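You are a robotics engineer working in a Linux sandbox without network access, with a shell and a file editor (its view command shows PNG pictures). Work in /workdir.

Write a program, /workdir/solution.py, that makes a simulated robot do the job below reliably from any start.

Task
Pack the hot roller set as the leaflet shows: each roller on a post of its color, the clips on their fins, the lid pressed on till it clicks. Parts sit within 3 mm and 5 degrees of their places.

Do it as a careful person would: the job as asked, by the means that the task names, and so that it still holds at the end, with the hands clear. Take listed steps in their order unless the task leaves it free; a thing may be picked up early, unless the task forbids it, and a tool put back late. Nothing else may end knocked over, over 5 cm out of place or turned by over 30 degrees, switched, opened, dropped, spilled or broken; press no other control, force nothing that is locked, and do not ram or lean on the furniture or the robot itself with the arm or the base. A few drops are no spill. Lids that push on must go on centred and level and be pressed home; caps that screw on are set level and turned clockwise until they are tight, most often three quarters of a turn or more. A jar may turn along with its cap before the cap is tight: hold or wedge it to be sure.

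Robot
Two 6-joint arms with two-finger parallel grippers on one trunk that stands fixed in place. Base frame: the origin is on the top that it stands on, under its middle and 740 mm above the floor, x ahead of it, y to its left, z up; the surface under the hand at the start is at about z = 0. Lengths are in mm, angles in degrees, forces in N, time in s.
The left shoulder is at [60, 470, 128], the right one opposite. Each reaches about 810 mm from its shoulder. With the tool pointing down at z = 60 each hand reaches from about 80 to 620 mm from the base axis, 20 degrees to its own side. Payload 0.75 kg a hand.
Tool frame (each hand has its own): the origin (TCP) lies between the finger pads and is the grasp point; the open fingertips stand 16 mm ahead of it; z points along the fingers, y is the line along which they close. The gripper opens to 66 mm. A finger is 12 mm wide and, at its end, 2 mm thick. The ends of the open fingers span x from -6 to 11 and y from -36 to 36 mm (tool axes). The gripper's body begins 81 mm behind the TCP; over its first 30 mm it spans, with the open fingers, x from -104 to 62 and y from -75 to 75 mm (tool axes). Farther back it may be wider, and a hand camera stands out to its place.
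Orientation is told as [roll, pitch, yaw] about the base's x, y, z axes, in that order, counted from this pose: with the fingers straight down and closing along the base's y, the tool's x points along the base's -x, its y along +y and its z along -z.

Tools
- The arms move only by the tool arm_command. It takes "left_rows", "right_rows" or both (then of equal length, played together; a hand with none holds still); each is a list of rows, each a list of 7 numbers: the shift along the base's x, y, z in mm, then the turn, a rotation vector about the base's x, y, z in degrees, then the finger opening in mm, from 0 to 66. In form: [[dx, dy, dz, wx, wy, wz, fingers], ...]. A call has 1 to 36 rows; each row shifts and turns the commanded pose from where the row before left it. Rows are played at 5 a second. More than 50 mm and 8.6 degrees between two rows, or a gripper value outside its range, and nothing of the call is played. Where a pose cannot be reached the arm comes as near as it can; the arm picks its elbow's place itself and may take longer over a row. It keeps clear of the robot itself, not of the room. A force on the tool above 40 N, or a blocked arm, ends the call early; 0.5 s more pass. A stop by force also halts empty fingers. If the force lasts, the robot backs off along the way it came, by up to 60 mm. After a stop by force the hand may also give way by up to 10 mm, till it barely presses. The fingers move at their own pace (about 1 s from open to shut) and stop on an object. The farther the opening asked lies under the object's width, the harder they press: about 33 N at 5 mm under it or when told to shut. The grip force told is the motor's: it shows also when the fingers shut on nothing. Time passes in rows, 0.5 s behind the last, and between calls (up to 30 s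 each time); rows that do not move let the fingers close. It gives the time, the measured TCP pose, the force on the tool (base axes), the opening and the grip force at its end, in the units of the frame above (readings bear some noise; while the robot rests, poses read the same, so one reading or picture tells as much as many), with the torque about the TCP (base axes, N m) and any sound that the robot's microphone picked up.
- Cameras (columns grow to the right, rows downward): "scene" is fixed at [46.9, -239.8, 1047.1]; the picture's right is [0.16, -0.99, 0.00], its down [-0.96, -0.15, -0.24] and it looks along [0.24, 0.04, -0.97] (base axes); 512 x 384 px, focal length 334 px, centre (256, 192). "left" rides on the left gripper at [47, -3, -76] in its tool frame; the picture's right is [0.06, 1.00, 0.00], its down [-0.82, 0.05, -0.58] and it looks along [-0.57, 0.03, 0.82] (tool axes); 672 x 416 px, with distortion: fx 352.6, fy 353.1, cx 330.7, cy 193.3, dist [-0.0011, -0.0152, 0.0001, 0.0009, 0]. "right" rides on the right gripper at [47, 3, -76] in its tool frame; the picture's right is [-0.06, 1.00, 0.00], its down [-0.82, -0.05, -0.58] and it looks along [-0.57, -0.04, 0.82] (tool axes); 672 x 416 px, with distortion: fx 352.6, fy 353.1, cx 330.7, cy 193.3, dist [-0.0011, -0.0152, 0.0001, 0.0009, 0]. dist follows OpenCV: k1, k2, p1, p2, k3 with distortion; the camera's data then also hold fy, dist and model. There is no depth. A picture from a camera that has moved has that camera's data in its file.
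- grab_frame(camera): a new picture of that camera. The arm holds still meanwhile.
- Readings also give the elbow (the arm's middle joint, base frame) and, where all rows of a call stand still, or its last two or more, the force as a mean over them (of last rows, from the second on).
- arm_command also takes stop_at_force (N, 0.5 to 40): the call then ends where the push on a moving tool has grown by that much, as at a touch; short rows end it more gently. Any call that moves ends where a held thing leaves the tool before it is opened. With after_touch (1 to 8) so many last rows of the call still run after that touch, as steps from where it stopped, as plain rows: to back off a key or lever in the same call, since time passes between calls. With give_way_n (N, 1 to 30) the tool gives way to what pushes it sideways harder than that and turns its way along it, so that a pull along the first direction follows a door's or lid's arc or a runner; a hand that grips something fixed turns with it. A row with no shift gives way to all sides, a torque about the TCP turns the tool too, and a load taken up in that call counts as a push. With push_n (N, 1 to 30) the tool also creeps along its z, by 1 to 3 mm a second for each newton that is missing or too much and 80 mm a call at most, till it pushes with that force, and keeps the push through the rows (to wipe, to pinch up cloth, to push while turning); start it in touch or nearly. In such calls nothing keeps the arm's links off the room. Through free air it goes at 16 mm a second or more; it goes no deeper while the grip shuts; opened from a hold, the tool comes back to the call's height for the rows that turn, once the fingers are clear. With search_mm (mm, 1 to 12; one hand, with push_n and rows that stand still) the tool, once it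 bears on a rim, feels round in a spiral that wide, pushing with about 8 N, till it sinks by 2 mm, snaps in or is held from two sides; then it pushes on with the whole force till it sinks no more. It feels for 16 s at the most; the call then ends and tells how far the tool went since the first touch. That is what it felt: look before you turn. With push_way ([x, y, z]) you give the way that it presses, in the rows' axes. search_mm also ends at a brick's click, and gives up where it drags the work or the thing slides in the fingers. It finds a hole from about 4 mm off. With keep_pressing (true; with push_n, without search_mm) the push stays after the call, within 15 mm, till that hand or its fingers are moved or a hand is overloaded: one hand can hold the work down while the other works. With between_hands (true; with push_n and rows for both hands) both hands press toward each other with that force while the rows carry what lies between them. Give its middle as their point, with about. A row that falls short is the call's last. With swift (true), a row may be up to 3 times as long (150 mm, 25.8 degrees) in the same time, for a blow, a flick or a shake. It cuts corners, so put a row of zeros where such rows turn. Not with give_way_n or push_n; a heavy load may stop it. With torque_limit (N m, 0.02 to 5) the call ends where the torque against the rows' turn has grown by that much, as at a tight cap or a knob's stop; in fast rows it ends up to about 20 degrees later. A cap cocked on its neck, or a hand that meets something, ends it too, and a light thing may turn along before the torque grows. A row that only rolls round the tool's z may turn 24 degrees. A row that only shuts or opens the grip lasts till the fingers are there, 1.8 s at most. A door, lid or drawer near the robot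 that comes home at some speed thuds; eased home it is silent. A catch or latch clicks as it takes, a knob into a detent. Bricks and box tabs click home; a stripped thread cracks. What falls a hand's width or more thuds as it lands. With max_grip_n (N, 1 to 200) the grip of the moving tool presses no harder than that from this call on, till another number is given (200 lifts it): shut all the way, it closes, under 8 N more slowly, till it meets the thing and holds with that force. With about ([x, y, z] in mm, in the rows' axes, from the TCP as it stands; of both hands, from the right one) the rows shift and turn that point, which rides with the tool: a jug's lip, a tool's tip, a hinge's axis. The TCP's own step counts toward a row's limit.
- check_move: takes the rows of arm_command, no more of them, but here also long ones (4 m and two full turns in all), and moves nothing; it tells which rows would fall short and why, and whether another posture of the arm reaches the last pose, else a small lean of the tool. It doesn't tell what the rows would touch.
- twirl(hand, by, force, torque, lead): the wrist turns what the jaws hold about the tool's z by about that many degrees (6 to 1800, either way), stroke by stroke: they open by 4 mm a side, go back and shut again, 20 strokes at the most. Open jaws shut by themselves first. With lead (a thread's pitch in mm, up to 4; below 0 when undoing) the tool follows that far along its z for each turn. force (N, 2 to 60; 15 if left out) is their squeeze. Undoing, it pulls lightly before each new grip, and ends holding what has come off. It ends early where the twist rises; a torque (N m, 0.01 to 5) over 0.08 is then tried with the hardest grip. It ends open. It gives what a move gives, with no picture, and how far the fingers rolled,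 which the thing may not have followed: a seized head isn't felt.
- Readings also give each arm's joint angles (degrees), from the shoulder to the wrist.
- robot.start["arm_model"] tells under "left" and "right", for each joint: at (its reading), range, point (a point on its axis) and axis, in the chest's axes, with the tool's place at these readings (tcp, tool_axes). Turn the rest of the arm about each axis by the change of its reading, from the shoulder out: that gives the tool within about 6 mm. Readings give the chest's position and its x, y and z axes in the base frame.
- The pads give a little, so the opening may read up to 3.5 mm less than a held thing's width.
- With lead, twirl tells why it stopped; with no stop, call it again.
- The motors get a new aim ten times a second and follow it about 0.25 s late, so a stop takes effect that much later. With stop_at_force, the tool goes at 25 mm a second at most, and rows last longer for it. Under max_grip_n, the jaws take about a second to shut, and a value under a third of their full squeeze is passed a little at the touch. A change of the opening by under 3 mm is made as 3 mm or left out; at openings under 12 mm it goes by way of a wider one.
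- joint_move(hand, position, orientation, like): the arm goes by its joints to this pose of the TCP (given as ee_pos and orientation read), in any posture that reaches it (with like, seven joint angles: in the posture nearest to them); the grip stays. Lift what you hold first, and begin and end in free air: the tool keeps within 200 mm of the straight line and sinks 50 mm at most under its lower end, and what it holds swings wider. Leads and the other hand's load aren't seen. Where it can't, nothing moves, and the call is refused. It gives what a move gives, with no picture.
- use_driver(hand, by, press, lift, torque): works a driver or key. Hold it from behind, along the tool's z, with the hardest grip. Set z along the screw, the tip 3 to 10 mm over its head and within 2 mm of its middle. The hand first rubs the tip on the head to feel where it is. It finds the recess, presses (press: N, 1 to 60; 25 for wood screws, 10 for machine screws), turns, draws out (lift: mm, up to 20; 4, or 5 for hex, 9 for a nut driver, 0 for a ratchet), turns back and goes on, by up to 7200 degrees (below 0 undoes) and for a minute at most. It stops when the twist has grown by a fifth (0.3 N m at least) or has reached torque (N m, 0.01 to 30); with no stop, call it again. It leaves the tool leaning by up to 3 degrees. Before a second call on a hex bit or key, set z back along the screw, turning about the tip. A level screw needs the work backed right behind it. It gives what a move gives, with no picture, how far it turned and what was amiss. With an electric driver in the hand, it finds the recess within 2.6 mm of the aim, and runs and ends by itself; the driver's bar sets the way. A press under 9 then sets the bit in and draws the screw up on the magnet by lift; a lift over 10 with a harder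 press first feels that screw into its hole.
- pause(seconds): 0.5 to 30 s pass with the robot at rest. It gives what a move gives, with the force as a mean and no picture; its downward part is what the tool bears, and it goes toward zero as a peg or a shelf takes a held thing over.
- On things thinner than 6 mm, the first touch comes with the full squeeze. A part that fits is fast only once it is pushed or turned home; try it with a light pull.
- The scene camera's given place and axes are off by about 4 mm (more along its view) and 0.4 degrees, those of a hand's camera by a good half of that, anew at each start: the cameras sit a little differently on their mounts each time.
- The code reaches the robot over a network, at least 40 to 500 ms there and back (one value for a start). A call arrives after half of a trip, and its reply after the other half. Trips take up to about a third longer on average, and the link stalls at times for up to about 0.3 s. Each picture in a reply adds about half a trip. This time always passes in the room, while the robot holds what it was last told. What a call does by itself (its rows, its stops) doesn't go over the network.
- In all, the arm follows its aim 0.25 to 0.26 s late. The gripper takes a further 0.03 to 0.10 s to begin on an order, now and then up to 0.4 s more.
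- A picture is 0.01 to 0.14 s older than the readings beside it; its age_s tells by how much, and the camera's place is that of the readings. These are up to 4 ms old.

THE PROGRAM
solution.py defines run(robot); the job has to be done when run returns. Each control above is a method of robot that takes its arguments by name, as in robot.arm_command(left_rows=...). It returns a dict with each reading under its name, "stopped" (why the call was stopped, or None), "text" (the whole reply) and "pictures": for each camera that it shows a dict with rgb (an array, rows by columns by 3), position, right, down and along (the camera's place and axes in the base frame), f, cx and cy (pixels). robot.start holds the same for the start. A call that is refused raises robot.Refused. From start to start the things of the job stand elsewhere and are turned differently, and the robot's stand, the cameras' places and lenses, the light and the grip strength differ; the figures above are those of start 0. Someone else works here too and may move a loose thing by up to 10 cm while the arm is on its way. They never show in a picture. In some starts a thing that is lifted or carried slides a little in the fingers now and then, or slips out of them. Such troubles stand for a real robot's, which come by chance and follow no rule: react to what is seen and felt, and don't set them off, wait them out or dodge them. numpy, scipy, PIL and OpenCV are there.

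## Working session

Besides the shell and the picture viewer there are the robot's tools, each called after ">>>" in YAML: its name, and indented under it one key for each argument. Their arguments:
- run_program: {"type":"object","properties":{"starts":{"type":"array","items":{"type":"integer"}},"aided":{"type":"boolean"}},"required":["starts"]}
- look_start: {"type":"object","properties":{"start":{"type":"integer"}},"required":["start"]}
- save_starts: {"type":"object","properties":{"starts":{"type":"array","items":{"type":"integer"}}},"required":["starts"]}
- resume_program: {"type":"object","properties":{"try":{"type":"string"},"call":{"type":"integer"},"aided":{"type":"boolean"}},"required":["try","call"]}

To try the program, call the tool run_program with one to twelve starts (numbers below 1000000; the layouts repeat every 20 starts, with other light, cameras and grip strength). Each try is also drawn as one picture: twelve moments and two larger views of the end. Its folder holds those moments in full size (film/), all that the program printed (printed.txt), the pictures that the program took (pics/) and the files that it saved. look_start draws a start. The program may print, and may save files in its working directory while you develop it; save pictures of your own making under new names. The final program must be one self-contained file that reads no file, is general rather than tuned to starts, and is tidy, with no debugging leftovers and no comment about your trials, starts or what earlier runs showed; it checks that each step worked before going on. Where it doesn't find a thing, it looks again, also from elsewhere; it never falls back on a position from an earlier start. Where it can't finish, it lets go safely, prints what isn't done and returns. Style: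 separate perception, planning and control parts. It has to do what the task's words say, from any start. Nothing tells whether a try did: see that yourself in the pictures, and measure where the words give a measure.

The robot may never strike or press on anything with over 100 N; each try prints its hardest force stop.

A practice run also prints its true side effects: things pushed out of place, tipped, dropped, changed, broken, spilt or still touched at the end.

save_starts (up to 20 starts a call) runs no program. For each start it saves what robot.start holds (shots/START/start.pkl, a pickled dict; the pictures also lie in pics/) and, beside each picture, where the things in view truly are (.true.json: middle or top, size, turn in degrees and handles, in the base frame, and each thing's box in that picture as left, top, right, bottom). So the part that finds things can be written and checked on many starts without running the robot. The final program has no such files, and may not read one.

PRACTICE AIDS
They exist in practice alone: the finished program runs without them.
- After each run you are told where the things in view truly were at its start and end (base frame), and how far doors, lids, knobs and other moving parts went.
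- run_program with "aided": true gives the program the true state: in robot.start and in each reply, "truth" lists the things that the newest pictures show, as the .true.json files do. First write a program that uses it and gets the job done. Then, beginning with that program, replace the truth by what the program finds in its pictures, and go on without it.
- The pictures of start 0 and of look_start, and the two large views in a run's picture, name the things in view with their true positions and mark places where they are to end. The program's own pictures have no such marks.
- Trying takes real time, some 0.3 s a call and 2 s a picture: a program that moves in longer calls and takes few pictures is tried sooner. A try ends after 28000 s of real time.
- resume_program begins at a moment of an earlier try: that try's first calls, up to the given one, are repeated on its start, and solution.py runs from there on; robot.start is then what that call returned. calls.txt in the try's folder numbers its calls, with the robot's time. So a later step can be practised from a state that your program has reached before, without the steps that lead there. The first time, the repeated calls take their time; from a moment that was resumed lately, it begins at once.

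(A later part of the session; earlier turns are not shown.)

```bash
cd /workdir; cat > /tmp/tab.py <<'E'
import json,pickle
for s in range(20):
    th={}
    for c in ['scene','left','right']:
        for t in json.load(open(f'shots/{s}/pics/000_{c}.true.json'))['things']:
            if 'yaw' not in t: print(t); continue
            th[(t['name'],tuple(t['centre']))]=t
    d=pickle.load(open(f'shots/{s}/start.pkl','rb'))
    print('==',s,d['left_ee_pos'],d['right_ee_pos'],d['pictures']['scene']['position'],d['pictures']['scene']['f'],d['pictures']['right']['f'])
    out=[]
    for k,t in sorted(th.items()):
        n=t['name'].replace('hot roller','').replace('roller','').strip()
        if n=='board': continue
        out.append(f"{n[:8]}{[int(v) for v in t['centre']]}".replace(' ','')+(f"y{int(t['yaw'])}" if n not in('large','medium','small') or t['tilt']>3 else '')+(f" TILT{t['tilt']}" if t['tilt']>3 else ''))
    print(' '.join(out))
E
python3 /tmp/tab.py
```

```text
== 0 [290.0, 13.2, 234.2] [271.1, -367.3, 343.9] [  46.9 -239.8 1047.1] 334.4 352.6
case[358,-30,52]y-90 leaflet[636,-59,133]y-89 large[302,-202,41] large[386,-261,41] large[475,-216,41] medium[305,-374,42] medium[423,-199,41] medium[517,-307,42] caselid[352,191,59]y179 clip[137,-191,19]y25 clip[215,-242,28]y-25 clip[285,-321,29]y23 small[166,-366,11]y87 TILT89 small[354,-372,42] small[358,-181,41]
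== 1 [352.4, 40.5, 234.3] [355.1, -221.2, 236.7] [-260.3  506.4 1171.7] 527.5 352.6
case[358,-30,52]y-90 leaflet[643,-20,133]y-91 large[315,-281,41] large[372,-293,41] large[460,-163,41] medium[287,-331,42] medium[425,-324,42] medium[492,-230,41] caselid[375,229,59]y18 clip[200,-184,28]y113 clip[226,83,28]y-7 clip[495,-300,28]y-155 small[218,-324,42] small[383,-183,41] small[411,-374,42]
{'name': 'blue guest towel', 'centre': [348.0, -452.0, 22.0], 'corners': [[230.0, -418.0, 27.0], [217.0, -489.0, 34.0], [460.0, -531.0, 19.0], [401.0, -304.0, 13.0]], 'top_z': 79.0, 'own_corners': [[424.0, -550.0, 3.0], [329.0, -487.0, 3.0], [217.0, -489.0, 34.0], [401.0, -304.0, 13.0]], 'lies_open': 0.3, 'box': [307, 273, 405, 344]}
{'name': 'blue guest towel', 'centre': [348.0, -452.0, 22.0], 'corners': [[230.0, -418.0, 27.0], [217.0, -489.0, 34.0], [460.0, -531.0, 19.0], [401.0, -304.0, 13.0]], 'top_z': 79.0, 'own_corners': [[424.0, -550.0, 3.0], [329.0, -487.0, 3.0], [217.0, -489.0, 34.0], [401.0, -304.0, 13.0]], 'lies_open': 0.3}
{'name': 'blue guest towel', 'centre': [348.0, -452.0, 22.0], 'corners': [[230.0, -418.0, 27.0], [217.0, -489.0, 34.0], [460.0, -531.0, 19.0], [401.0, -304.0, 13.0]], 'top_z': 79.0, 'own_corners': [[424.0, -550.0, 3.0], [329.0, -487.0, 3.0], [217.0, -489.0, 34.0], [401.0, -304.0, 13.0]], 'lies_open': 0.3, 'box': [-32, -36, 234, 167]}
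== 2 [342.2, 93.1, 235.5] [359.5, -214.6, 236.1] [ -415.7 -1107.1  1055.5] 527.5 352.6
case[358,70,52]y-90 leaflet[641,22,133]y-90 large[318,-259,42] large[374,-213,41] large[422,-157,41] medium[408,-100,41] medium[449,-272,42] medium[476,-159,41] caselid[338,348,59]y-94 clip[135,-123,19]y174 clip[295,-105,28]y-126 small[313,-208,41] small[374,-273,42] small[502,-240,41]
== 3 [348.3, 66.7, 234.7] [385.7, -274.2, 236.5] [  78.   134.9 1084.6] 494.7 352.6
case[358,-30,52]y-90 leaflet[645,-31,133]y-89 large[322,-327,41] large[396,-368,42] large[411,-309,41] medium[444,-237,41] medium[453,-364,42] medium[513,-321,41] caselid[363,268,59]y23 clip[208,-201,28]y17 clip[254,-223,28]y-7 clip[384,-243,28]y-134 small[309,-234,41] small[331,-195,41] small[497,-152,41]
== 4 [347.0, 73.1, 234.7] [301.3, -186.6, 283.6] [ -67.5 -687.9 1226.1] 527.5 352.6
case[358,70,52]y-90 leaflet[640,50,133]y-90 large[304,-163,41] large[392,-212,41] large[510,-246,41] medium[284,-277,42] medium[338,-278,42] medium[488,-190,41] caselid[325,310,59]y-90 clip[71,-95,19]y169 clip[281,-89,28]y19 clip[305,-232,28]y-86 small[343,-82,41] small[419,-161,41] small[460,-101,41]
{'name': 'blue guest towel', 'centre': [348.0, -502.0, 22.0], 'corners': [[230.0, -468.0, 27.0], [217.0, -539.0, 35.0], [460.0, -581.0, 19.0], [402.0, -355.0, 13.0]], 'top_z': 79.0, 'own_corners': [[424.0, -600.0, 3.0], [329.0, -537.0, 3.0], [217.0, -539.0, 35.0], [402.0, -355.0, 13.0]], 'lies_open': 0.3, 'box': [401, 288, 512, 384]}
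{'name': 'blue guest towel', 'centre': [348.0, -502.0, 22.0], 'corners': [[230.0, -468.0, 27.0], [217.0, -539.0, 35.0], [460.0, -581.0, 19.0], [402.0, -355.0, 13.0]], 'top_z': 79.0, 'own_corners': [[424.0, -600.0, 3.0], [329.0, -537.0, 3.0], [217.0, -539.0, 35.0], [402.0, -355.0, 13.0]], 'lies_open': 0.3}
{'name': 'blue guest towel', 'centre': [348.0, -502.0, 22.0], 'corners': [[230.0, -468.0, 27.0], [217.0, -539.0, 35.0], [460.0, -581.0, 19.0], [402.0, -355.0, 13.0]], 'top_z': 79.0, 'own_corners': [[424.0, -600.0, 3.0], [329.0, -537.0, 3.0], [217.0, -539.0, 35.0], [402.0, -355.0, 13.0]], 'lies_open': 0.3, 'box': [34, -36, 317, 117]}
== 5 [349.1, 61.8, 234.7] [367.6, -326.5, 284.1] [-139.4 -461.4  879. ] 476.5 352.6
case[358,20,53]y-90 large[373,-252,42] large[393,-164,42] large[464,-113,41] medium[405,-331,42] medium[424,-243,42] medium[496,-252,42] caselid[352,303,59]y-128 clip[112,-164,19]y66 clip[231,-195,29]y37 clip[290,-319,29]y-107 small[314,-206,42] small[361,-325,42] small[470,-198,42]
== 6 [396.2, 471.2, 232.3] [355.2, -332.8, 236.8] [-173.3  702.8 1199.9] 527.5 352.6
bambood[450,528,19]y-2 large[315,-284,42] large[348,-173,41] large[396,-332,42] lavender[417,430,19]y-86 lavender[483,430,19]y-93 medium[303,-366,42] medium[392,-230,42] medium[456,-146,41] caselid[356,253,59]y-5 clip[168,-263,19]y-55 clip[219,-371,29]y-176 clip[231,-210,29]y-90 small[257,-359,42] small[310,-227,42] small[482,-307,42]
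{'name': 'blue guest towel', 'centre': [348.0, -552.0, 22.0], 'corners': [[230.0, -518.0, 27.0], [217.0, -589.0, 35.0], [460.0, -631.0, 19.0], [401.0, -404.0, 13.0]], 'top_z': 79.0, 'own_corners': [[424.0, -650.0, 3.0], [329.0, -587.0, 3.0], [217.0, -589.0, 35.0], [401.0, -404.0, 13.0]], 'lies_open': 0.3, 'box': [319, 244, 389, 291]}
{'name': 'blue guest towel', 'centre': [348.0, -552.0, 22.0], 'corners': [[230.0, -518.0, 27.0], [217.0, -589.0, 35.0], [460.0, -631.0, 19.0], [401.0, -404.0, 13.0]], 'top_z': 79.0, 'own_corners': [[424.0, -650.0, 3.0], [329.0, -587.0, 3.0], [217.0, -589.0, 35.0], [401.0, -404.0, 13.0]], 'lies_open': 0.3}
{'name': 'blue guest towel', 'centre': [348.0, -552.0, 22.0], 'corners': [[230.0, -518.0, 27.0], [217.0, -589.0, 35.0], [460.0, -631.0, 19.0], [401.0, -404.0, 13.0]], 'top_z': 79.0, 'own_corners': [[424.0, -650.0, 3.0], [329.0, -587.0, 3.0], [217.0, -589.0, 35.0], [401.0, -404.0, 13.0]], 'lies_open': 0.3, 'box': [-32, -36, 289, 121]}
== 7 [285.9, 49.0, 270.3] [367.3, -345.5, 237.3] [ -903.1 -1392.   1301.5] 527.5 352.6
case[358,-30,52]y-90 large[366,-360,42] large[372,-292,41] large[412,-198,41] medium[223,-369,42] medium[430,-355,42] medium[467,-282,41] caselid[368,234,59]y50 clip[215,-235,28]y-28 clip[256,-181,28]y-171 clip[347,-203,28]y-54 small[258,-326,41] small[314,-301,41] small[488,-154,41]
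{'name': 'blue guest towel', 'centre': [348.0, -402.0, 22.0], 'corners': [[229.0, -368.0, 26.0], [217.0, -439.0, 35.0], [460.0, -481.0, 19.0], [402.0, -255.0, 12.0]], 'top_z': 79.0, 'own_corners': [[424.0, -500.0, 3.0], [329.0, -437.0, 3.0], [217.0, -439.0, 35.0], [402.0, -255.0, 12.0]], 'lies_open': 0.3, 'box': [312, 280, 405, 356]}
{'name': 'blue guest towel', 'centre': [348.0, -402.0, 22.0], 'corners': [[229.0, -368.0, 26.0], [217.0, -439.0, 35.0], [460.0, -481.0, 19.0], [402.0, -255.0, 12.0]], 'top_z': 79.0, 'own_corners': [[424.0, -500.0, 3.0], [329.0, -437.0, 3.0], [217.0, -439.0, 35.0], [402.0, -255.0, 12.0]], 'lies_open': 0.3}
{'name': 'blue guest towel', 'centre': [348.0, -402.0, 22.0], 'corners': [[229.0, -368.0, 26.0], [217.0, -439.0, 35.0], [460.0, -481.0, 19.0], [402.0, -255.0, 12.0]], 'top_z': 79.0, 'own_corners': [[424.0, -500.0, 3.0], [329.0, -437.0, 3.0], [217.0, -439.0, 35.0], [402.0, -255.0, 12.0]], 'lies_open': 0.3, 'box': [-32, -36, 198, 174]}
== 8 [358.8, 215.9, 236.7] [336.8, -111.8, 269.5] [-172.  -933.1 1403.6] 527.5 352.6
case[358,120,52]y-90 leaflet[638,65,133]y-88 large[367,-67,41] large[368,-213,42] large[493,8,41] medium[308,-119,41] medium[363,-123,41] medium[463,-109,41] caselid[323,415,59]y-78 clip[111,-36,19]y114 clip[236,-36,28]y45 small[433,-206,42] small[479,-167,42] small[487,-113,42]
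== 9 [395.7, 469.9, 204.3] [244.8, -339.4, 363.6] [-135.3  434.   969.7] 511.5 352.6
bambood[450,478,19]y-2 large[300,-418,42] large[364,-371,41] large[366,-244,41] lavender[417,380,19]y-86 lavender[483,380,19]y-93 medium[377,-309,41] medium[464,-242,41] medium[465,-417,42] caselid[381,209,59]y-81 clip[201,-237,28]y-15 clip[253,-245,28]y-78 clip[515,-357,28]y67 small[216,-419,42] small[368,-422,42] small[421,-248,41]
{'name': 'blue guest towel', 'centre': [348.0, -502.0, 22.0], 'corners': [[229.0, -468.0, 26.0], [216.0, -539.0, 34.0], [460.0, -581.0, 19.0], [401.0, -354.0, 13.0]], 'top_z': 79.0, 'own_corners': [[424.0, -600.0, 3.0], [329.0, -537.0, 3.0], [216.0, -539.0, 34.0], [401.0, -354.0, 13.0]], 'lies_open': 0.3, 'box': [323, 38, 434, 133]}
{'name': 'blue guest towel', 'centre': [348.0, -502.0, 22.0], 'corners': [[229.0, -468.0, 26.0], [216.0, -539.0, 34.0], [460.0, -581.0, 19.0], [401.0, -354.0, 13.0]], 'top_z': 79.0, 'own_corners': [[424.0, -600.0, 3.0], [329.0, -537.0, 3.0], [216.0, -539.0, 34.0], [401.0, -354.0, 13.0]], 'lies_open': 0.3}
{'name': 'blue guest towel', 'centre': [348.0, -502.0, 22.0], 'corners': [[229.0, -468.0, 26.0], [216.0, -539.0, 34.0], [460.0, -581.0, 19.0], [401.0, -354.0, 13.0]], 'top_z': 79.0, 'own_corners': [[424.0, -600.0, 3.0], [329.0, -537.0, 3.0], [216.0, -539.0, 34.0], [401.0, -354.0, 13.0]], 'lies_open': 0.3, 'box': [-32, -35, 171, 148]}
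== 10 [288.6, 30.2, 235.0] [355.8, -220.2, 236.5] [  99.   113.8 1055.4] 482.5 352.6
case[358,20,52]y-90 large[324,-197,41] large[483,-195,41] large[510,-292,41] medium[262,-323,42] medium[298,-118,41] medium[396,-274,41] caselid[398,260,59]y-87 clip[146,-166,19]y-24 clip[214,-316,29]y167 clip[258,-221,28]y-31 small[351,-253,41] small[398,-332,42] small[408,-198,41]
{'name': 'blue guest towel', 'centre': [348.0, -452.0, 22.0], 'corners': [[230.0, -418.0, 27.0], [217.0, -489.0, 35.0], [460.0, -531.0, 19.0], [401.0, -304.0, 13.0]], 'top_z': 79.0, 'own_corners': [[424.0, -550.0, 3.0], [329.0, -487.0, 3.0], [217.0, -489.0, 35.0], [401.0, -304.0, 13.0]], 'lies_open': 0.3, 'box': [349, 99, 461, 150]}
{'name': 'blue guest towel', 'centre': [348.0, -452.0, 22.0], 'corners': [[230.0, -418.0, 27.0], [217.0, -489.0, 35.0], [460.0, -531.0, 19.0], [401.0, -304.0, 13.0]], 'top_z': 79.0, 'own_corners': [[424.0, -550.0, 3.0], [329.0, -487.0, 3.0], [217.0, -489.0, 35.0], [401.0, -304.0, 13.0]], 'lies_open': 0.3}
{'name': 'blue guest towel', 'centre': [348.0, -452.0, 22.0], 'corners': [[230.0, -418.0, 27.0], [217.0, -489.0, 35.0], [460.0, -531.0, 19.0], [401.0, -304.0, 13.0]], 'top_z': 79.0, 'own_corners': [[424.0, -550.0, 3.0], [329.0, -487.0, 3.0], [217.0, -489.0, 35.0], [401.0, -304.0, 13.0]], 'lies_open': 0.3, 'box': [-31, -36, 247, 193]}
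== 11 [276.9, 89.2, 285.6] [291.4, -201.8, 280.6] [  89.3  132.5 1075.4] 478.0 352.6
case[358,70,52]y-90 large[300,-157,41] large[413,-244,42] large[488,-107,41] medium[229,-269,42] medium[371,-67,41] medium[448,-186,42] caselid[375,358,59]y99 clip[199,-158,28]y-155 clip[238,-121,28]y-75 clip[253,-223,29]y-84 small[315,-72,41] small[321,-265,42] small[466,-238,42]
== 12 [396.3, 469.9, 295.0] [389.6, -447.0, 299.5] [-116.5  646.1  864.7] 430.6 352.6
bambood[450,478,19]y-2 large[344,-394,42] large[448,-416,42] large[469,-209,41] lavender[417,380,19]y-86 lavender[483,380,19]y-93 medium[397,-245,41] medium[470,-314,41] medium[517,-395,42] caselid[398,198,59]y-84 clip[175,-240,23]y84 TILT14 clip[181,-304,24]y84 TILT18 clip[267,-411,29]y5 small[311,-322,41] small[331,-227,41] small[394,-292,41]
{'name': 'blue guest towel', 'centre': [348.0, -502.0, 22.0], 'corners': [[229.0, -468.0, 26.0], [217.0, -539.0, 34.0], [460.0, -581.0, 19.0], [401.0, -354.0, 13.0]], 'top_z': 79.0, 'own_corners': [[424.0, -600.0, 3.0], [329.0, -537.0, 3.0], [217.0, -539.0, 34.0], [401.0, -354.0, 13.0]], 'lies_open': 0.3, 'box': [289, 121, 352, 168]}
{'name': 'blue guest towel', 'centre': [348.0, -502.0, 22.0], 'corners': [[229.0, -468.0, 26.0], [217.0, -539.0, 34.0], [460.0, -581.0, 19.0], [401.0, -354.0, 13.0]], 'top_z': 79.0, 'own_corners': [[424.0, -600.0, 3.0], [329.0, -537.0, 3.0], [217.0, -539.0, 34.0], [401.0, -354.0, 13.0]], 'lies_open': 0.3}
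{'name': 'blue guest towel', 'centre': [348.0, -502.0, 22.0], 'corners': [[229.0, -468.0, 26.0], [217.0, -539.0, 34.0], [460.0, -581.0, 19.0], [401.0, -354.0, 13.0]], 'top_z': 79.0, 'own_corners': [[424.0, -600.0, 3.0], [329.0, -537.0, 3.0], [217.0, -539.0, 34.0], [401.0, -354.0, 13.0]], 'lies_open': 0.3, 'box': [-32, -36, 220, 147]}
== 13 [283.0, 66.1, 282.6] [343.8, -238.3, 267.1] [-527.1  806.6 1466. ] 527.5 352.6
case[358,20,52]y-90 large[335,-197,41] large[428,-326,42] large[461,-122,41] medium[362,-323,42] medium[481,-196,41] medium[497,-259,42] caselid[402,309,59]y99 clip[160,-156,19]y153 clip[242,-219,28]y23 clip[399,-201,28]y84 small[305,-273,42] small[310,-316,42] small[399,-131,41]
{'name': 'blue guest towel', 'centre': [348.0, -452.0, 22.0], 'corners': [[230.0, -418.0, 27.0], [217.0, -489.0, 35.0], [460.0, -531.0, 19.0], [401.0, -304.0, 13.0]], 'top_z': 79.0, 'own_corners': [[424.0, -550.0, 3.0], [329.0, -487.0, 3.0], [217.0, -489.0, 35.0], [401.0, -304.0, 13.0]], 'lies_open': 0.3, 'box': [285, 67, 370, 129]}
{'name': 'blue guest towel', 'centre': [348.0, -452.0, 22.0], 'corners': [[230.0, -418.0, 27.0], [217.0, -489.0, 35.0], [460.0, -531.0, 19.0], [401.0, -304.0, 13.0]], 'top_z': 79.0, 'own_corners': [[424.0, -550.0, 3.0], [329.0, -487.0, 3.0], [217.0, -489.0, 35.0], [401.0, -304.0, 13.0]], 'lies_open': 0.3}
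{'name': 'blue guest towel', 'centre': [348.0, -452.0, 22.0], 'corners': [[230.0, -418.0, 27.0], [217.0, -489.0, 35.0], [460.0, -531.0, 19.0], [401.0, -304.0, 13.0]], 'top_z': 79.0, 'own_corners': [[424.0, -550.0, 3.0], [329.0, -487.0, 3.0], [217.0, -489.0, 35.0], [401.0, -304.0, 13.0]], 'lies_open': 0.3, 'box': [-32, -36, 233, 164]}
== 14 [327.8, 135.1, 236.0] [358.5, -215.6, 236.3] [-271.   606.2 1215.3] 527.5 352.6
case[358,70,52]y-90 large[425,-214,42] large[463,-95,41] large[490,-224,42] medium[246,-279,42] medium[458,-276,42] medium[470,-150,41] caselid[370,353,59]y111 clip[158,-139,19]y25 clip[253,-95,28]y-78 clip[385,-100,28]y0 small[238,-234,42] small[331,-95,41] small[397,-159,41]
== 15 [396.7, 470.4, 282.1] [306.2, -323.9, 286.9] [-15.4 600.5 937.4] 471.6 352.6
bambood[450,528,19]y-2 large[311,-323,42] large[342,-262,41] large[544,-319,32] lavender[417,430,19]y-86 lavender[483,430,19]y-93 medium[351,-175,41] medium[470,-319,42] medium[494,-259,41] caselid[357,278,59]y-168 clip[185,-243,25]y106 TILT19 clip[253,-259,28]y-105 clip[388,-328,29]y-95 small[215,-372,42] small[364,-371,42] small[392,-230,41]
{'name': 'blue guest towel', 'centre': [348.0, -502.0, 22.0], 'corners': [[230.0, -468.0, 27.0], [217.0, -539.0, 35.0], [460.0, -581.0, 19.0], [402.0, -355.0, 13.0]], 'top_z': 79.0, 'own_corners': [[424.0, -600.0, 3.0], [329.0, -537.0, 3.0], [217.0, -539.0, 35.0], [402.0, -355.0, 13.0]], 'lies_open': 0.3, 'box': [439, 293, 512, 384]}
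{'name': 'blue guest towel', 'centre': [348.0, -502.0, 22.0], 'corners': [[230.0, -468.0, 27.0], [217.0, -539.0, 35.0], [460.0, -581.0, 19.0], [402.0, -355.0, 13.0]], 'top_z': 79.0, 'own_corners': [[424.0, -600.0, 3.0], [329.0, -537.0, 3.0], [217.0, -539.0, 35.0], [402.0, -355.0, 13.0]], 'lies_open': 0.3}
{'name': 'blue guest towel', 'centre': [348.0, -502.0, 22.0], 'corners': [[230.0, -468.0, 27.0], [217.0, -539.0, 35.0], [460.0, -581.0, 19.0], [402.0, -355.0, 13.0]], 'top_z': 79.0, 'own_corners': [[424.0, -600.0, 3.0], [329.0, -537.0, 3.0], [217.0, -539.0, 35.0], [402.0, -355.0, 13.0]], 'lies_open': 0.3, 'box': [-33, -36, 247, 184]}
== 16 [282.1, 69.1, 275.5] [323.9, -264.8, 237.6] [-281.6 -497.   716.2] 527.5 352.6
case[358,20,53]y-90 large[353,-143,42] large[390,-302,42] large[421,-128,41] medium[387,-193,42] medium[452,-280,42] medium[511,-289,42] caselid[387,313,59]y-13 clip[134,-149,19]y105 clip[203,-149,29]y21 clip[300,-124,28]y-6 small[305,-319,42] small[480,-110,41] small[496,-210,42]
== 17 [344.2, 85.2, 262.0] [315.5, -161.8, 236.7] [-388.4  672.1 1091.2] 527.5 352.6
case[358,70,52]y-90 leaflet[645,138,133]y-88 large[331,-159,41] large[376,-81,41] large[512,-209,41] medium[248,-256,42] medium[317,-274,42] medium[436,-172,41] caselid[358,305,59]y0 clip[130,-139,19]y63 clip[207,-97,28]y6 clip[378,-272,29]y-104 small[425,-70,41] small[460,-233,42] small[494,-62,41]
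{'name': 'blue guest towel', 'centre': [349.0, -552.0, 22.0], 'corners': [[230.0, -518.0, 26.0], [217.0, -589.0, 35.0], [460.0, -630.0, 19.0], [402.0, -404.0, 13.0]], 'top_z': 79.0, 'own_corners': [[425.0, -649.0, 3.0], [329.0, -586.0, 3.0], [217.0, -589.0, 35.0], [402.0, -404.0, 13.0]], 'lies_open': 0.3, 'box': [330, 108, 409, 164]}
{'name': 'blue guest towel', 'centre': [349.0, -552.0, 22.0], 'corners': [[230.0, -518.0, 26.0], [217.0, -589.0, 35.0], [460.0, -630.0, 19.0], [402.0, -404.0, 13.0]], 'top_z': 79.0, 'own_corners': [[425.0, -649.0, 3.0], [329.0, -586.0, 3.0], [217.0, -589.0, 35.0], [402.0, -404.0, 13.0]], 'lies_open': 0.3}
{'name': 'blue guest towel', 'centre': [349.0, -552.0, 22.0], 'corners': [[230.0, -518.0, 26.0], [217.0, -589.0, 35.0], [460.0, -630.0, 19.0], [402.0, -404.0, 13.0]], 'top_z': 79.0, 'own_corners': [[425.0, -649.0, 3.0], [329.0, -586.0, 3.0], [217.0, -589.0, 35.0], [402.0, -404.0, 13.0]], 'lies_open': 0.3, 'box': [157, -36, 438, 115]}
== 18 [396.6, 470.5, 282.2] [358.5, -481.3, 287.4] [-248.2  704.2 1182.6] 527.5 352.6
bambood[450,528,19]y-2 large[318,-308,41] large[379,-277,41] large[501,-324,42] lavender[417,430,19]y-86 medium[368,-363,42] medium[448,-190,41] medium[472,-238,41] caselid[358,205,59]y0 clip[159,-180,11]y141 TILT91 clip[252,-347,29]y-34 clip[259,-212,28]y159 small[331,-195,41] small[430,-292,41] small[491,-189,41]
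== 19 [349.5, 59.6, 234.4] [332.4, -254.3, 237.5] [-156.6  619.7 1193.4] 527.5 352.6
case[358,20,52]y-90 leaflet[634,-2,133]y-90 large[379,-218,41] large[443,-179,41] large[479,-107,41] medium[240,-323,41] medium[317,-156,41] medium[378,-324,41] caselid[400,256,59]y92 clip[146,-187,19]y-168 clip[249,-198,28]y60 clip[253,-273,28]y-84 small[325,-280,41] small[400,-172,41] small[494,-184,41]
```

```bash
cd /workdir; cat > solution.py <<'E'
import numpy as np, pickle
from scipy.spatial.transform import Rotation as Rot
R0=np.diag([-1.,1,-1])
def rpy(o): return Rot.from_euler('xyz',o,degrees=True).as_matrix()@R0
def run(robot):
    st=robot.start
    print([m for m in dir(robot) if not m.startswith('_')])
    cmd={h:[np.array(st[h+'_ee_pos'],float),rpy(st[h+'_orientation'])] for h in('left','right')}
    def go(h,p,o,w=66):
        p=np.array(p,float);R=rpy(o)
        d=p-cmd[h][0]; rv=np.degrees(Rot.from_matrix(R@cmd[h][1].T).as_rotvec())
        n=int(max(1,np.ceil(np.linalg.norm(d)/30),np.ceil(np.linalg.norm(rv)/7)))
        rows=[list(d/n)+list(rv/n)+[w]]*n+[[0]*6+[w]]*2
        r=robot.arm_command(**{h+'_rows':rows})
        cmd[h]=[p,R]
        print(h,p,o,'->',r[h+'_ee_pos'],r[h+'_orientation'],r[h+'_ft_force'],r['stopped'],r['time'],list(r['pictures']))
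        return r
    r=go('left',[350,300,250],[0,0,0])
    print(r['text']); print(r.keys()); print(r['truth'] if 'truth' in r else None)
    r=go('right',[350,-30,250],[0,0,0])
    r=go('right',[420,-30,250],[0,-25,0])
    r=go('right',[500,-130,220],[0,-35,0])
    r=go('right',[500,30,220],[0,-35,0])
    r=go('right',[520,-130,160],[0,-35,0])
    r=go('right',[520,30,160],[0,-35,0])
    r=go('right',[350,-30,200],[0,0,0])
    r=go('right',[300,-30,160],[0,0,0])
    r=go('right',[300,-100,130],[0,0,0])
    r=go('right',[215,-242,130],[0,0,0])
    r=go('right',[200,-242,80],[0,0,0])
    r=go('right',[200,-242,80],[0,0,45])
    r=go('right',[200,-242,80],[0,0,-45])
    r=go('right',[200,-242,200],[0,0,0])
    r=go('left',[300,190,200],[0,0,0])
    g=robot.grab_frame(camera='scene'); print(g['text'], g.keys())
E
```

```text
(no output)
```

>>> run_program:
  starts: [0]
  aided: true

```text
start 0: the program ran to its end; ended at 36 s after 17 calls; force stops 0; side effects: none; picture: runs/003_start0/film.png
truly, at the start (base frame, mm): large hot roller middle [302.0, -202.0, 41.0], turned 36.0 degrees; large hot roller middle [386.0, -261.0, 41.0], turned -48.0 degrees; large hot roller middle [475.0, -216.0, 41.0], turned -175.0 degrees; medium hot roller middle [517.0, -307.0, 42.0], turned -155.0 degrees; medium hot roller middle [423.0, -199.0, 41.0], turned 117.0 degrees; medium hot roller middle [305.0, -374.0, 42.0], turned -90.0 degrees; small hot roller middle [166.0, -366.0, 11.0], turned 87.0 degrees; small hot roller middle [358.0, -181.0, 41.0], turned -162.0 degrees; small hot roller middle [354.0, -372.0, 42.0], turned -34.0 degrees; roller clip middle [137.0, -191.0, 19.0], turned 25.0 degrees; roller clip middle [215.0, -242.0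, 28.0], turned -25.0 degrees; roller clip middle [285.0, -321.0, 29.0], turned 23.0 degrees; roller case lid middle [352.0, 191.0, 59.0], turned 179.0 degrees; hot roller case middle [358.0, -30.0, 52.0], turned -90.0 degrees; roller board middle [358.0, -30.0, 5.0], turned -90.0 degrees; hot roller leaflet middle [636.0, -59.0, 133.0], turned -89.0 degrees
truly, at the end (base frame, mm): large hot roller middle [302.0, -202.0, 41.0], turned 36.0 degrees; large hot roller middle [386.0, -261.0, 41.0], turned -48.0 degrees; large hot roller middle [475.0, -216.0, 41.0], turned -175.0 degrees; medium hot roller middle [517.0, -307.0, 42.0], turned -155.0 degrees; medium hot roller middle [423.0, -199.0, 41.0], turned 117.0 degrees; medium hot roller middle [305.0, -374.0, 42.0], turned -90.0 degrees; small hot roller middle [166.0, -366.0, 11.0], turned 87.0 degrees; small hot roller middle [358.0, -181.0, 41.0], turned -162.0 degrees; small hot roller middle [354.0, -372.0, 42.0], turned -34.0 degrees; roller clip middle [137.0, -191.0, 19.0], turned 25.0 degrees; roller clip middle [215.0, -242.0, 28.0], turned -25.0 degrees; roller clip middle [285.0, -321.0, 29.0], turned 23.0 degrees; roller case lid middle [352.0, 191.0, 59.0], turned 179.0 degrees; hot roller case middle [358.0, -30.0, 52.0], turned -90.0 degrees; roller board middle [358.0, -30.0, 5.0], turned -90.0 degrees; blue guest towel middle [349.0, -552.0, 22.0], its own corners [[425.0, -649.0, 3.0], [329.0, -586.0, 3.0], [217.0, -589.0, 34.0], [402.0, -405.0, 13.0]], 30% lying open
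], 'size': [23.0, 38.0, 38.0], 'yaw': -25.0, 'tilt': 0, 'foot_top_z': [9.0, 47.0]}, {'name': 'roller clip', 'centre': [285.0, -321.0, 29.0], 'size': [23.0, 38.0, 38.0], 'yaw': 23.0, 'tilt': 0, 'foot_top_z': [9.0, 48.0]}, {'name': 'roller case lid', 'centre': [352.0, 191.0, 59.0], 'size': [213.0, 163.0, 102.0], 'yaw': 179.0, 'tilt': 0, 'foot_top_z': [8.0, 111.0]}, {'name': 'lavender guest soap', 'centre': [417.0, 430.0, 19.0], 'size': [46.0, 34.0, 22.0], 'yaw': -86.0, 'tilt': 0, 'foot_top_z': [8.0, 30.0]}, {'name': 'lavender guest soap', 'centre': [483.0, 430.0, 19.0], 'size': [46.0, 34.0, 22.0], 'yaw': -93.0, 'tilt': 0, 'foot_top_z': [8.0, 30.0]}, {'name': 'bamboo drain grid', 'centre': [450.0, 528.0, 19.0], 'size': [100.0, 56.0, 22.0], 'yaw': -2.0, 'tilt': 0, 'foot_top_z': [8.0, 30.0]}]
right [350. -30. 250.] [0, 0, 0] -> [345.3, -44.9, 249.7] [-0.5, 0.1, 0.0] [-0.9, -1.9, -0.3] None 6.1 []
right [420. -30. 250.] [0, -25, 0] -> [419.2, -42.8, 230.3] [-2.1, -23.9, 1.1] [3.7, 5.8, 2.7] None 7.9 []
right [ 500. -130.  220.] [0, -35, 0] -> [497.9, -142.3, 203.1] [-1.6, -33.4, 0.8] [3.5, 3.0, 1.6] None 9.9 []
right [500.  30. 220.] [0, -35, 0] -> [496.9, -24.7, 217.3] [0.0, -34.9, 0.0] [-1.6, -1.8, -0.7] None 11.6 []
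right [ 520. -130.  160.] [0, -35, 0] -> [514.4, -183.8, 142.2] [-1.3, -33.4, 0.6] [2.8, 3.3, 0.2] None 14.0 []
right [520.  30. 160.] [0, -35, 0] -> [515.2, -26.2, 157.0] [-0.5, -34.8, 0.1] [-4.5, -5.6, -1.1] None 16.2 []
right [350. -30. 200.] [0, 0, 0] -> [348.5, -83.3, 185.8] [-1.6, 0.4, 0.0] [4.3, 4.0, 1.2] None 18.7 []
right [300. -30. 160.] [0, 0, 0] -> [296.2, -85.7, 149.1] [-1.8, 0.6, -0.1] [2.4, 3.9, 1.0] None 20.3 []
right [ 300. -100.  130.] [0, 0, 0] -> [295.7, -155.3, 123.1] [-1.4, 0.6, -0.1] [3.0, 3.0, 1.2] None 21.9 []
right [ 215. -242.  130.] [0, 0, 0] -> [211.0, -295.8, 132.8] [-0.3, -0.1, -0.1] [1.8, 2.1, 0.0] None 24.1 []
right [ 200. -242.   80.] [0, 0, 0] -> [194.5, -297.2, 87.3] [0.3, -0.5, -0.1] [0.5, -0.4, 1.3] None 25.5 []
right [ 200. -242.   80.] [0, 0, 45] -> [193.9, -297.5, 84.5] [0.2, -0.2, 44.8] [0.2, -0.2, -0.5] None 27.9 []
right [ 200. -242.   80.] [0, 0, -45] -> [194.2, -298.7, 84.4] [0.1, -0.8, -44.8] [-0.9, -0.5, 0.3] None 31.6 []
right [ 200. -242.  200.] [0, 0, 0] -> [194.3, -296.7, 197.7] [-0.9, 0.5, -0.3] [0.1, 0.6, -2.3] None 34.0 []
left [300. 190. 200.] [0, 0, 0] -> [298.9, 192.6, 210.7] [-0.8, -0.2, -0.2] [-1.3, 1.1, 0.6] None 36.0 []
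taken dict_keys(['stopped', 'text', 'taken', 'truth', 'pictures'])
```

```bash
cd /workdir; ls runs/003_start0 runs/003_start0/*/; head -c 1800 runs/003_start0/printed.txt; echo; cut -c1-200 runs/003_start0/calls.txt | head -5
```

```text
runs/003_start0:
calls.txt
film
film.png
pics
printed.txt
solution.py

runs/003_start0/film/:
00_0s.png
01_6s.png
02_6s.png
03_12s.png
04_19s.png
05_19s.png
06_24s.png
07_24s.png
08_32s.png
09_36s.png
10_36s.png
11_36s.png

runs/003_start0/pics/:
000_left.json
000_left.png
000_right.json
000_right.png
000_scene.json
000_scene.png
022_scene.json
022_scene.png
['Refused', 'start']
left [350. 300. 250.] [0, 0, 0] -> [349.5, 299.2, 252.3] [-0.1, 0.8, 0.0] [3.6, -1.9, 1.5] None 3.0 []
time: 3.0
left_ee_pos: [349.5, 299.2, 252.3]
left_orientation: [-0.1, 0.8, 0.0]
left_ft_force: [3.6, -1.9, 1.5]
left_mean force: [2.98, -1.7, 1.66]
left_moment: [0.08, 0.07, 0.05]
left_width: 66.0
left_grasp_force: 0.1
left_joint angles: [30.2, -3.9, 0.0, 89.9, 0.6, 94.6, 30.2]
left_elbow: [94.0, 450.0, 431.2]
right_ee_pos: [270.9, -367.3, 344.0]
right_orientation: [-0.2, 0.4, 0.1]
right_ft_force: [0.1, -0.6, -0.3]
right_mean force: [0.03, -0.39, -1.26]
right_moment: [0.04, -0.07, -0.01]
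right_width: 66.0
right_grasp_force: 0.0
right_joint angles: [26.0, -19.1, 0.0, 87.1, 0.0, 112.5, 25.8]
right_elbow: [22.0, -488.0, 431.1]
left joints allow a turn about the tool's z of: [200.0, -140.0]
chest position: [0.2, 0.0, 128.0]
chest axes: [[1.0, 0.0, 0.0], [0.0, 1.0, 0.0], [0.0, 0.0, 1.0]]
dict_keys(['stopped', 'text', 'time', 'left_ee_pos', 'left_orientation', 'left_ft_force', 'left_mean force', 'left_moment', 'left_width', 'left_grasp_force', 'left_joint angles', 'left_elbow', 'right_ee_pos', 'right_orientation', 'right_ft_force', 'right_mean force', 'right_moment', 'right_width', 'right_grasp_force', 'right_joint angles', 'right_elbow', "left joints allow a turn about the tool's z of", 'chest position', 'chest axes', 'truth', 'pictures'])
[{'name': 'large hot roller', 'centre': [302.0, -202.0, 41.0], 'size': [34.0, 34.0, 64.0], 'yaw': 36.0, 'tilt': 0, 'foot_top_z': [9.0, 73.0]}, {'name': 'large hot roller', 'centre': [386.0, -261.0, 41.0], 'size': [34.0, 34.0, 64.0], 'yaw': -48.0, 'tilt': 0, 'foot_top_z': [9.0, 73.0]}, {'name': 'large hot roller', 'centre': [475.0, -216.0, 41.0], 'size': [34.0, 34.0, 64.0], 'yaw': -175.0, 'tilt': 0, 'foot_top_z': [9.0,
1 3.0 s arm_command
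2 6.1 s arm_command
3 7.9 s arm_command
4 9.9 s arm_command
5 11.6 s arm_command
```

```bash
cd /workdir; cat > solution.py <<'E'
import numpy as np, pickle
from scipy.spatial.transform import Rotation as Rot
R0=np.diag([-1.,1,-1])
def rpy(o): return Rot.from_euler('xyz',o,degrees=True).as_matrix()@R0
def run(robot):
    st=robot.start
    log=[]
    cmd={h:[np.array(st[h+'_ee_pos'],float),rpy(st[h+'_orientation'])] for h in('left','right')}
    def go(h,p,o,w=66,pic=True):
        p=np.array(p,float);R=rpy(o)
        d=p-cmd[h][0]; rv=np.degrees(Rot.from_matrix(R@cmd[h][1].T).as_rotvec())
        n=int(max(1,np.ceil(np.linalg.norm(d)/30),np.ceil(np.linalg.norm(rv)/7)))
        rows=[list(d/n)+list(rv/n)+[w]]*n+[[0]*6+[w]]*2
        r=robot.arm_command(**{h+'_rows':rows})
        cmd[h]=[p,R]
        print(h,p,o,'->',r[h+'_ee_pos'],r[h+'_orientation'],r[h+'_ft_force'],r['stopped'],r['time'],r['text'].split('\n')[-1][:200])
        if pic:
            g=robot.grab_frame(camera=h)
            log.append((h,r,g))
        return r
    go('left',[300,300,250],[0,0,0])
    go('left',[440,90,230],[0,-35,-15])
    go('left',[480,20,230],[0,-40,-10])
    go('left',[500,60,130],[0,-45,0])
    go('left',[350,30,200],[0,0,0])
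    go('left',[320,0,150],[0,0,0])
    go('left',[320,0,150],[0,0,-60])
    go('left',[350,-20,130],[0,-20,-60])
    go('left',[300,190,250],[0,0,0])
    go('left',[330,190,170],[0,0,0])
    go('left',[300,300,250],[0,0,0],pic=False)
    go('right',[450,-130,230],[0,-35,0])
    go('right',[520,-130,140],[0,-45,0])
    go('right',[330,-130,170],[0,0,60])
    go('right',[340,-120,120],[0,-30,90])
    go('right',[215,-242,160],[0,0,0])
    go('right',[200,-242,75],[0,0,0])
    go('right',[200,-242,75],[0,0,65])
    go('right',[200,-242,75],[0,0,-25])
    go('right',[200,-300,150],[0,0,0])
    go('right',[166,-366,70],[0,0,0])
    go('right',[166,-366,70],[0,0,87])
    go('right',[166,-340,50],[0,0,-90])
    pickle.dump(log,open('log.pkl','wb'))
E
```

```text
(no output)
```

>>> run_program:
  starts: [0]

```text
start 0: the program ran to its end; ended at 64 s after 45 calls; force stops 0; side effects: none; picture: runs/004_start0/film.png
truly, at the start (base frame, mm): large hot roller middle [302.0, -202.0, 41.0], turned 36.0 degrees; large hot roller middle [386.0, -261.0, 41.0], turned -48.0 degrees; large hot roller middle [475.0, -216.0, 41.0], turned -175.0 degrees; medium hot roller middle [517.0, -307.0, 42.0], turned -155.0 degrees; medium hot roller middle [423.0, -199.0, 41.0], turned 117.0 degrees; medium hot roller middle [305.0, -374.0, 42.0], turned -90.0 degrees; small hot roller middle [166.0, -366.0, 11.0], turned 87.0 degrees; small hot roller middle [358.0, -181.0, 41.0], turned -162.0 degrees; small hot roller middle [354.0, -372.0, 42.0], turned -34.0 degrees; roller clip middle [137.0, -191.0, 19.0], turned 25.0 degrees; roller clip middle [215.0, -242.0, 28.0], turned -25.0 degrees; roller clip middle [285.0, -321.0, 29.0], turned 23.0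 degrees; roller case lid middle [352.0, 191.0, 59.0], turned 179.0 degrees; hot roller case middle [358.0, -30.0, 52.0], turned -90.0 degrees; roller board middle [358.0, -30.0, 5.0], turned -90.0 degrees; hot roller leaflet middle [636.0, -59.0, 133.0], turned -89.0 degrees
truly, at the end (base frame, mm): large hot roller middle [302.0, -202.0, 41.0], turned 36.0 degrees; large hot roller middle [386.0, -261.0, 41.0], turned -48.0 degrees; large hot roller middle [475.0, -216.0, 41.0], turned -175.0 degrees; medium hot roller middle [517.0, -307.0, 42.0], turned -155.0 degrees; medium hot roller middle [423.0, -199.0, 41.0], turned 117.0 degrees; medium hot roller middle [305.0, -374.0, 42.0], turned -90.0 degrees; small hot roller middle [166.0, -366.0, 11.0], turned 87.0 degrees; small hot roller middle [358.0, -181.0, 41.0], turned -162.0 degrees; small hot roller middle [354.0, -372.0, 42.0], turned -34.0 degrees; roller clip middle [137.0, -191.0, 19.0], turned 25.0 degrees; roller clip middle [215.0, -242.0, 28.0], turned -25.0 degrees; roller clip middle [285.0, -321.0, 29.0], turned 23.0 degrees; roller case lid middle [352.0, 191.0, 59.0], turned 179.0 degrees; blue guest towel middle [349.0, -552.0, 22.0], its own corners [[425.0, -649.0, 3.0], [329.0, -586.0, 3.0], [217.0, -589.0, 34.0], [402.0, -405.0, 13.0]], 30% lying open; lavender guest soap middle [417.0, 430.0, 19.0], turned -86.0 degrees; lavender guest soap middle [483.0, 430.0, 19.0], turned -93.0 degrees
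 0.3, -0.4] [2.2, -3.3, 0.8] None 22.0 chest axes: [[1.0, 0.0, 0.0], [0.0, 1.0, 0.0], [0.0, 0.0, 1.0]]
left [330. 190. 170.] [0, 0, 0] -> [330.5, 191.8, 180.7] [-1.0, -0.5, -0.1] [0.0, 0.3, 1.2] None 23.8 chest axes: [[1.0, 0.0, 0.0], [0.0, 1.0, 0.0], [0.0, 0.0, 1.0]]
left [300. 300. 250.] [0, 0, 0] -> [303.7, 298.3, 254.4] [-0.5, 0.3, -0.1] [3.2, -2.6, 0.8] None 26.0 chest axes: [[1.0, 0.0, 0.0], [0.0, 1.0, 0.0], [0.0, 0.0, 1.0]]
right [ 450. -130.  230.] [0, -35, 0] -> [447.7, -132.0, 222.6] [-0.8, -34.5, 0.6] [-2.4, -3.2, -2.8] None 29.2 chest axes: [[1.0, 0.0, 0.0], [0.0, 1.0, 0.0], [0.0, 0.0, 1.0]]
right [ 520. -130.  140.] [0, -45, 0] -> [517.8, -129.5, 137.6] [0.2, -45.0, -0.1] [0.4, 0.1, 2.4] None 31.2 chest axes: [[1.0, 0.0, 0.0], [0.0, 1.0, 0.0], [0.0, 0.0, 1.0]]
right [ 330. -130.  170.] [0, 0, 60] -> [329.5, -133.1, 159.8] [0.3, 1.1, 59.6] [-1.4, -2.3, -2.3] None 34.6 chest axes: [[1.0, 0.0, 0.0], [0.0, 1.0, 0.0], [0.0, 0.0, 1.0]]
right [ 340. -120.  120.] [0, -30, 90] -> [337.3, -119.8, 108.9] [1.6, -29.3, 89.4] [2.2, 2.7, 0.7] None 37.3 chest axes: [[1.0, 0.0, 0.0], [0.0, 1.0, 0.0], [0.0, 0.0, 1.0]]
right [ 215. -242.  160.] [0, 0, 0] -> [216.1, -241.1, 157.2] [-0.7, -0.1, 0.1] [3.0, 1.4, 0.8] None 41.2 chest axes: [[1.0, 0.0, 0.0], [0.0, 1.0, 0.0], [0.0, 0.0, 1.0]]
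right [ 200. -242.   75.] [0, 0, 0] -> [200.6, -242.4, 78.2] [0.1, -0.6, 0.0] [0.5, 0.7, 2.0] None 43.0 chest axes: [[1.0, 0.0, 0.0], [0.0, 1.0, 0.0], [0.0, 0.0, 1.0]]
right [ 200. -242.   75.] [0, 0, 65] -> [198.8, -243.2, 75.6] [0.4, -0.2, 64.9] [-0.3, -0.1, 0.1] None 46.2 chest axes: [[1.0, 0.0, 0.0], [0.0, 1.0, 0.0], [0.0, 0.0, 1.0]]
right [ 200. -242.   75.] [0, 0, -25] -> [197.9, -243.3, 75.2] [-0.1, -0.5, -24.3] [-0.1, 0.3, 0.5] None 50.0 chest axes: [[1.0, 0.0, 0.0], [0.0, 1.0, 0.0], [0.0, 0.0, 1.0]]
right [ 200. -300.  150.] [0, 0, 0] -> [197.3, -301.5, 145.5] [-0.9, 0.4, 0.0] [-0.6, 0.7, -2.2] None 52.0 chest axes: [[1.0, 0.0, 0.0], [0.0, 1.0, 0.0], [0.0, 0.0, 1.0]]
right [ 166. -366.   70.] [0, 0, 0] -> [167.9, -360.3, 80.6] [-0.3, 0.1, 0.0] [0.7, 2.7, 1.1] None 53.7 chest axes: [[1.0, 0.0, 0.0], [0.0, 1.0, 0.0], [0.0, 0.0, 1.0]]
right [ 166. -366.   70.] [0, 0, 87] -> [167.8, -360.2, 79.8] [0.4, -0.4, 87.0] [-1.0, 0.6, 0.6] None 57.5 chest axes: [[1.0, 0.0, 0.0], [0.0, 1.0, 0.0], [0.0, 0.0, 1.0]]
right [ 166. -340.   50.] [0, 0, -90] -> [166.6, -336.9, 58.4] [-0.2, -1.5, -90.0] [-0.8, -2.1, 0.2] None 63.9 chest axes: [[1.0, 0.0, 0.0], [0.0, 1.0, 0.0], [0.0, 0.0, 1.0]]
```

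```bash
cd /workdir; ls runs/004_start0 runs/004_start0/pics | tr '\n' ' '; cat > /workdir/mont.py <<'E'
import sys
from PIL import Image, ImageDraw
def mont(files,out,cols=3,rot=True,scale=1.0):
    ims=[Image.open(f).convert('RGB') for f in files]
    w,h=int(max(i.width for i in ims)*scale),int(max(i.height for i in ims)*scale)
    W=Image.new('RGB',(w*cols,h*((len(ims)+cols-1)//cols)))
    for k,(i,f) in enumerate(zip(ims,files)):
        if rot and 'scene' not in f and 'film' not in f: i=i.rotate(180)
        i=i.resize((int(i.width*scale),int(i.height*scale)),Image.LANCZOS)
        ImageDraw.Draw(i).text((3,3),f.split('/')[-1],fill=(255,255,0))
        W.paste(i,((k%cols)*w,(k//cols)*h))
    W.save(out)
if __name__=='__main__':
    mont(sys.argv[4:],sys.argv[1],int(sys.argv[2]),rot=False,scale=float(sys.argv[3]))
E
python3 -c "
from mont import *
import glob
f=sorted(glob.glob('runs/004_start0/pics/*.png'))[3:]
mont(f[1:10],'/tmp/a.png');mont(f[10:],'/tmp/b.png')"
```

```text
runs/004_start0: calls.txt film film.png log.pkl pics printed.txt solution.py  runs/004_start0/pics: 000_left.json 000_left.png 000_right.json 000_right.png 000_scene.json 000_scene.png 002_left.json 002_left.png 005_left.json 005_left.png 007_left.json 007_left.png 009_left.json 009_left.png 012_left.json 012_left.png 014_left.json 014_left.png 016_left.json 016_left.png 019_left.json 019_left.png 021_left.json 021_left.png 023_left.json 023_left.png 027_right.json 027_right.png 030_right.json 030_right.png 032_right.json 032_right.png 035_right.json 035_right.png 037_right.json 037_right.png 040_right.json 040_right.png 042_right.json 042_right.png 045_right.json 045_right.png 047_right.json 047_right.png 049_right.json 049_right.png 052_right.json 052_right.png 055_right.json 055_right.png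 
```

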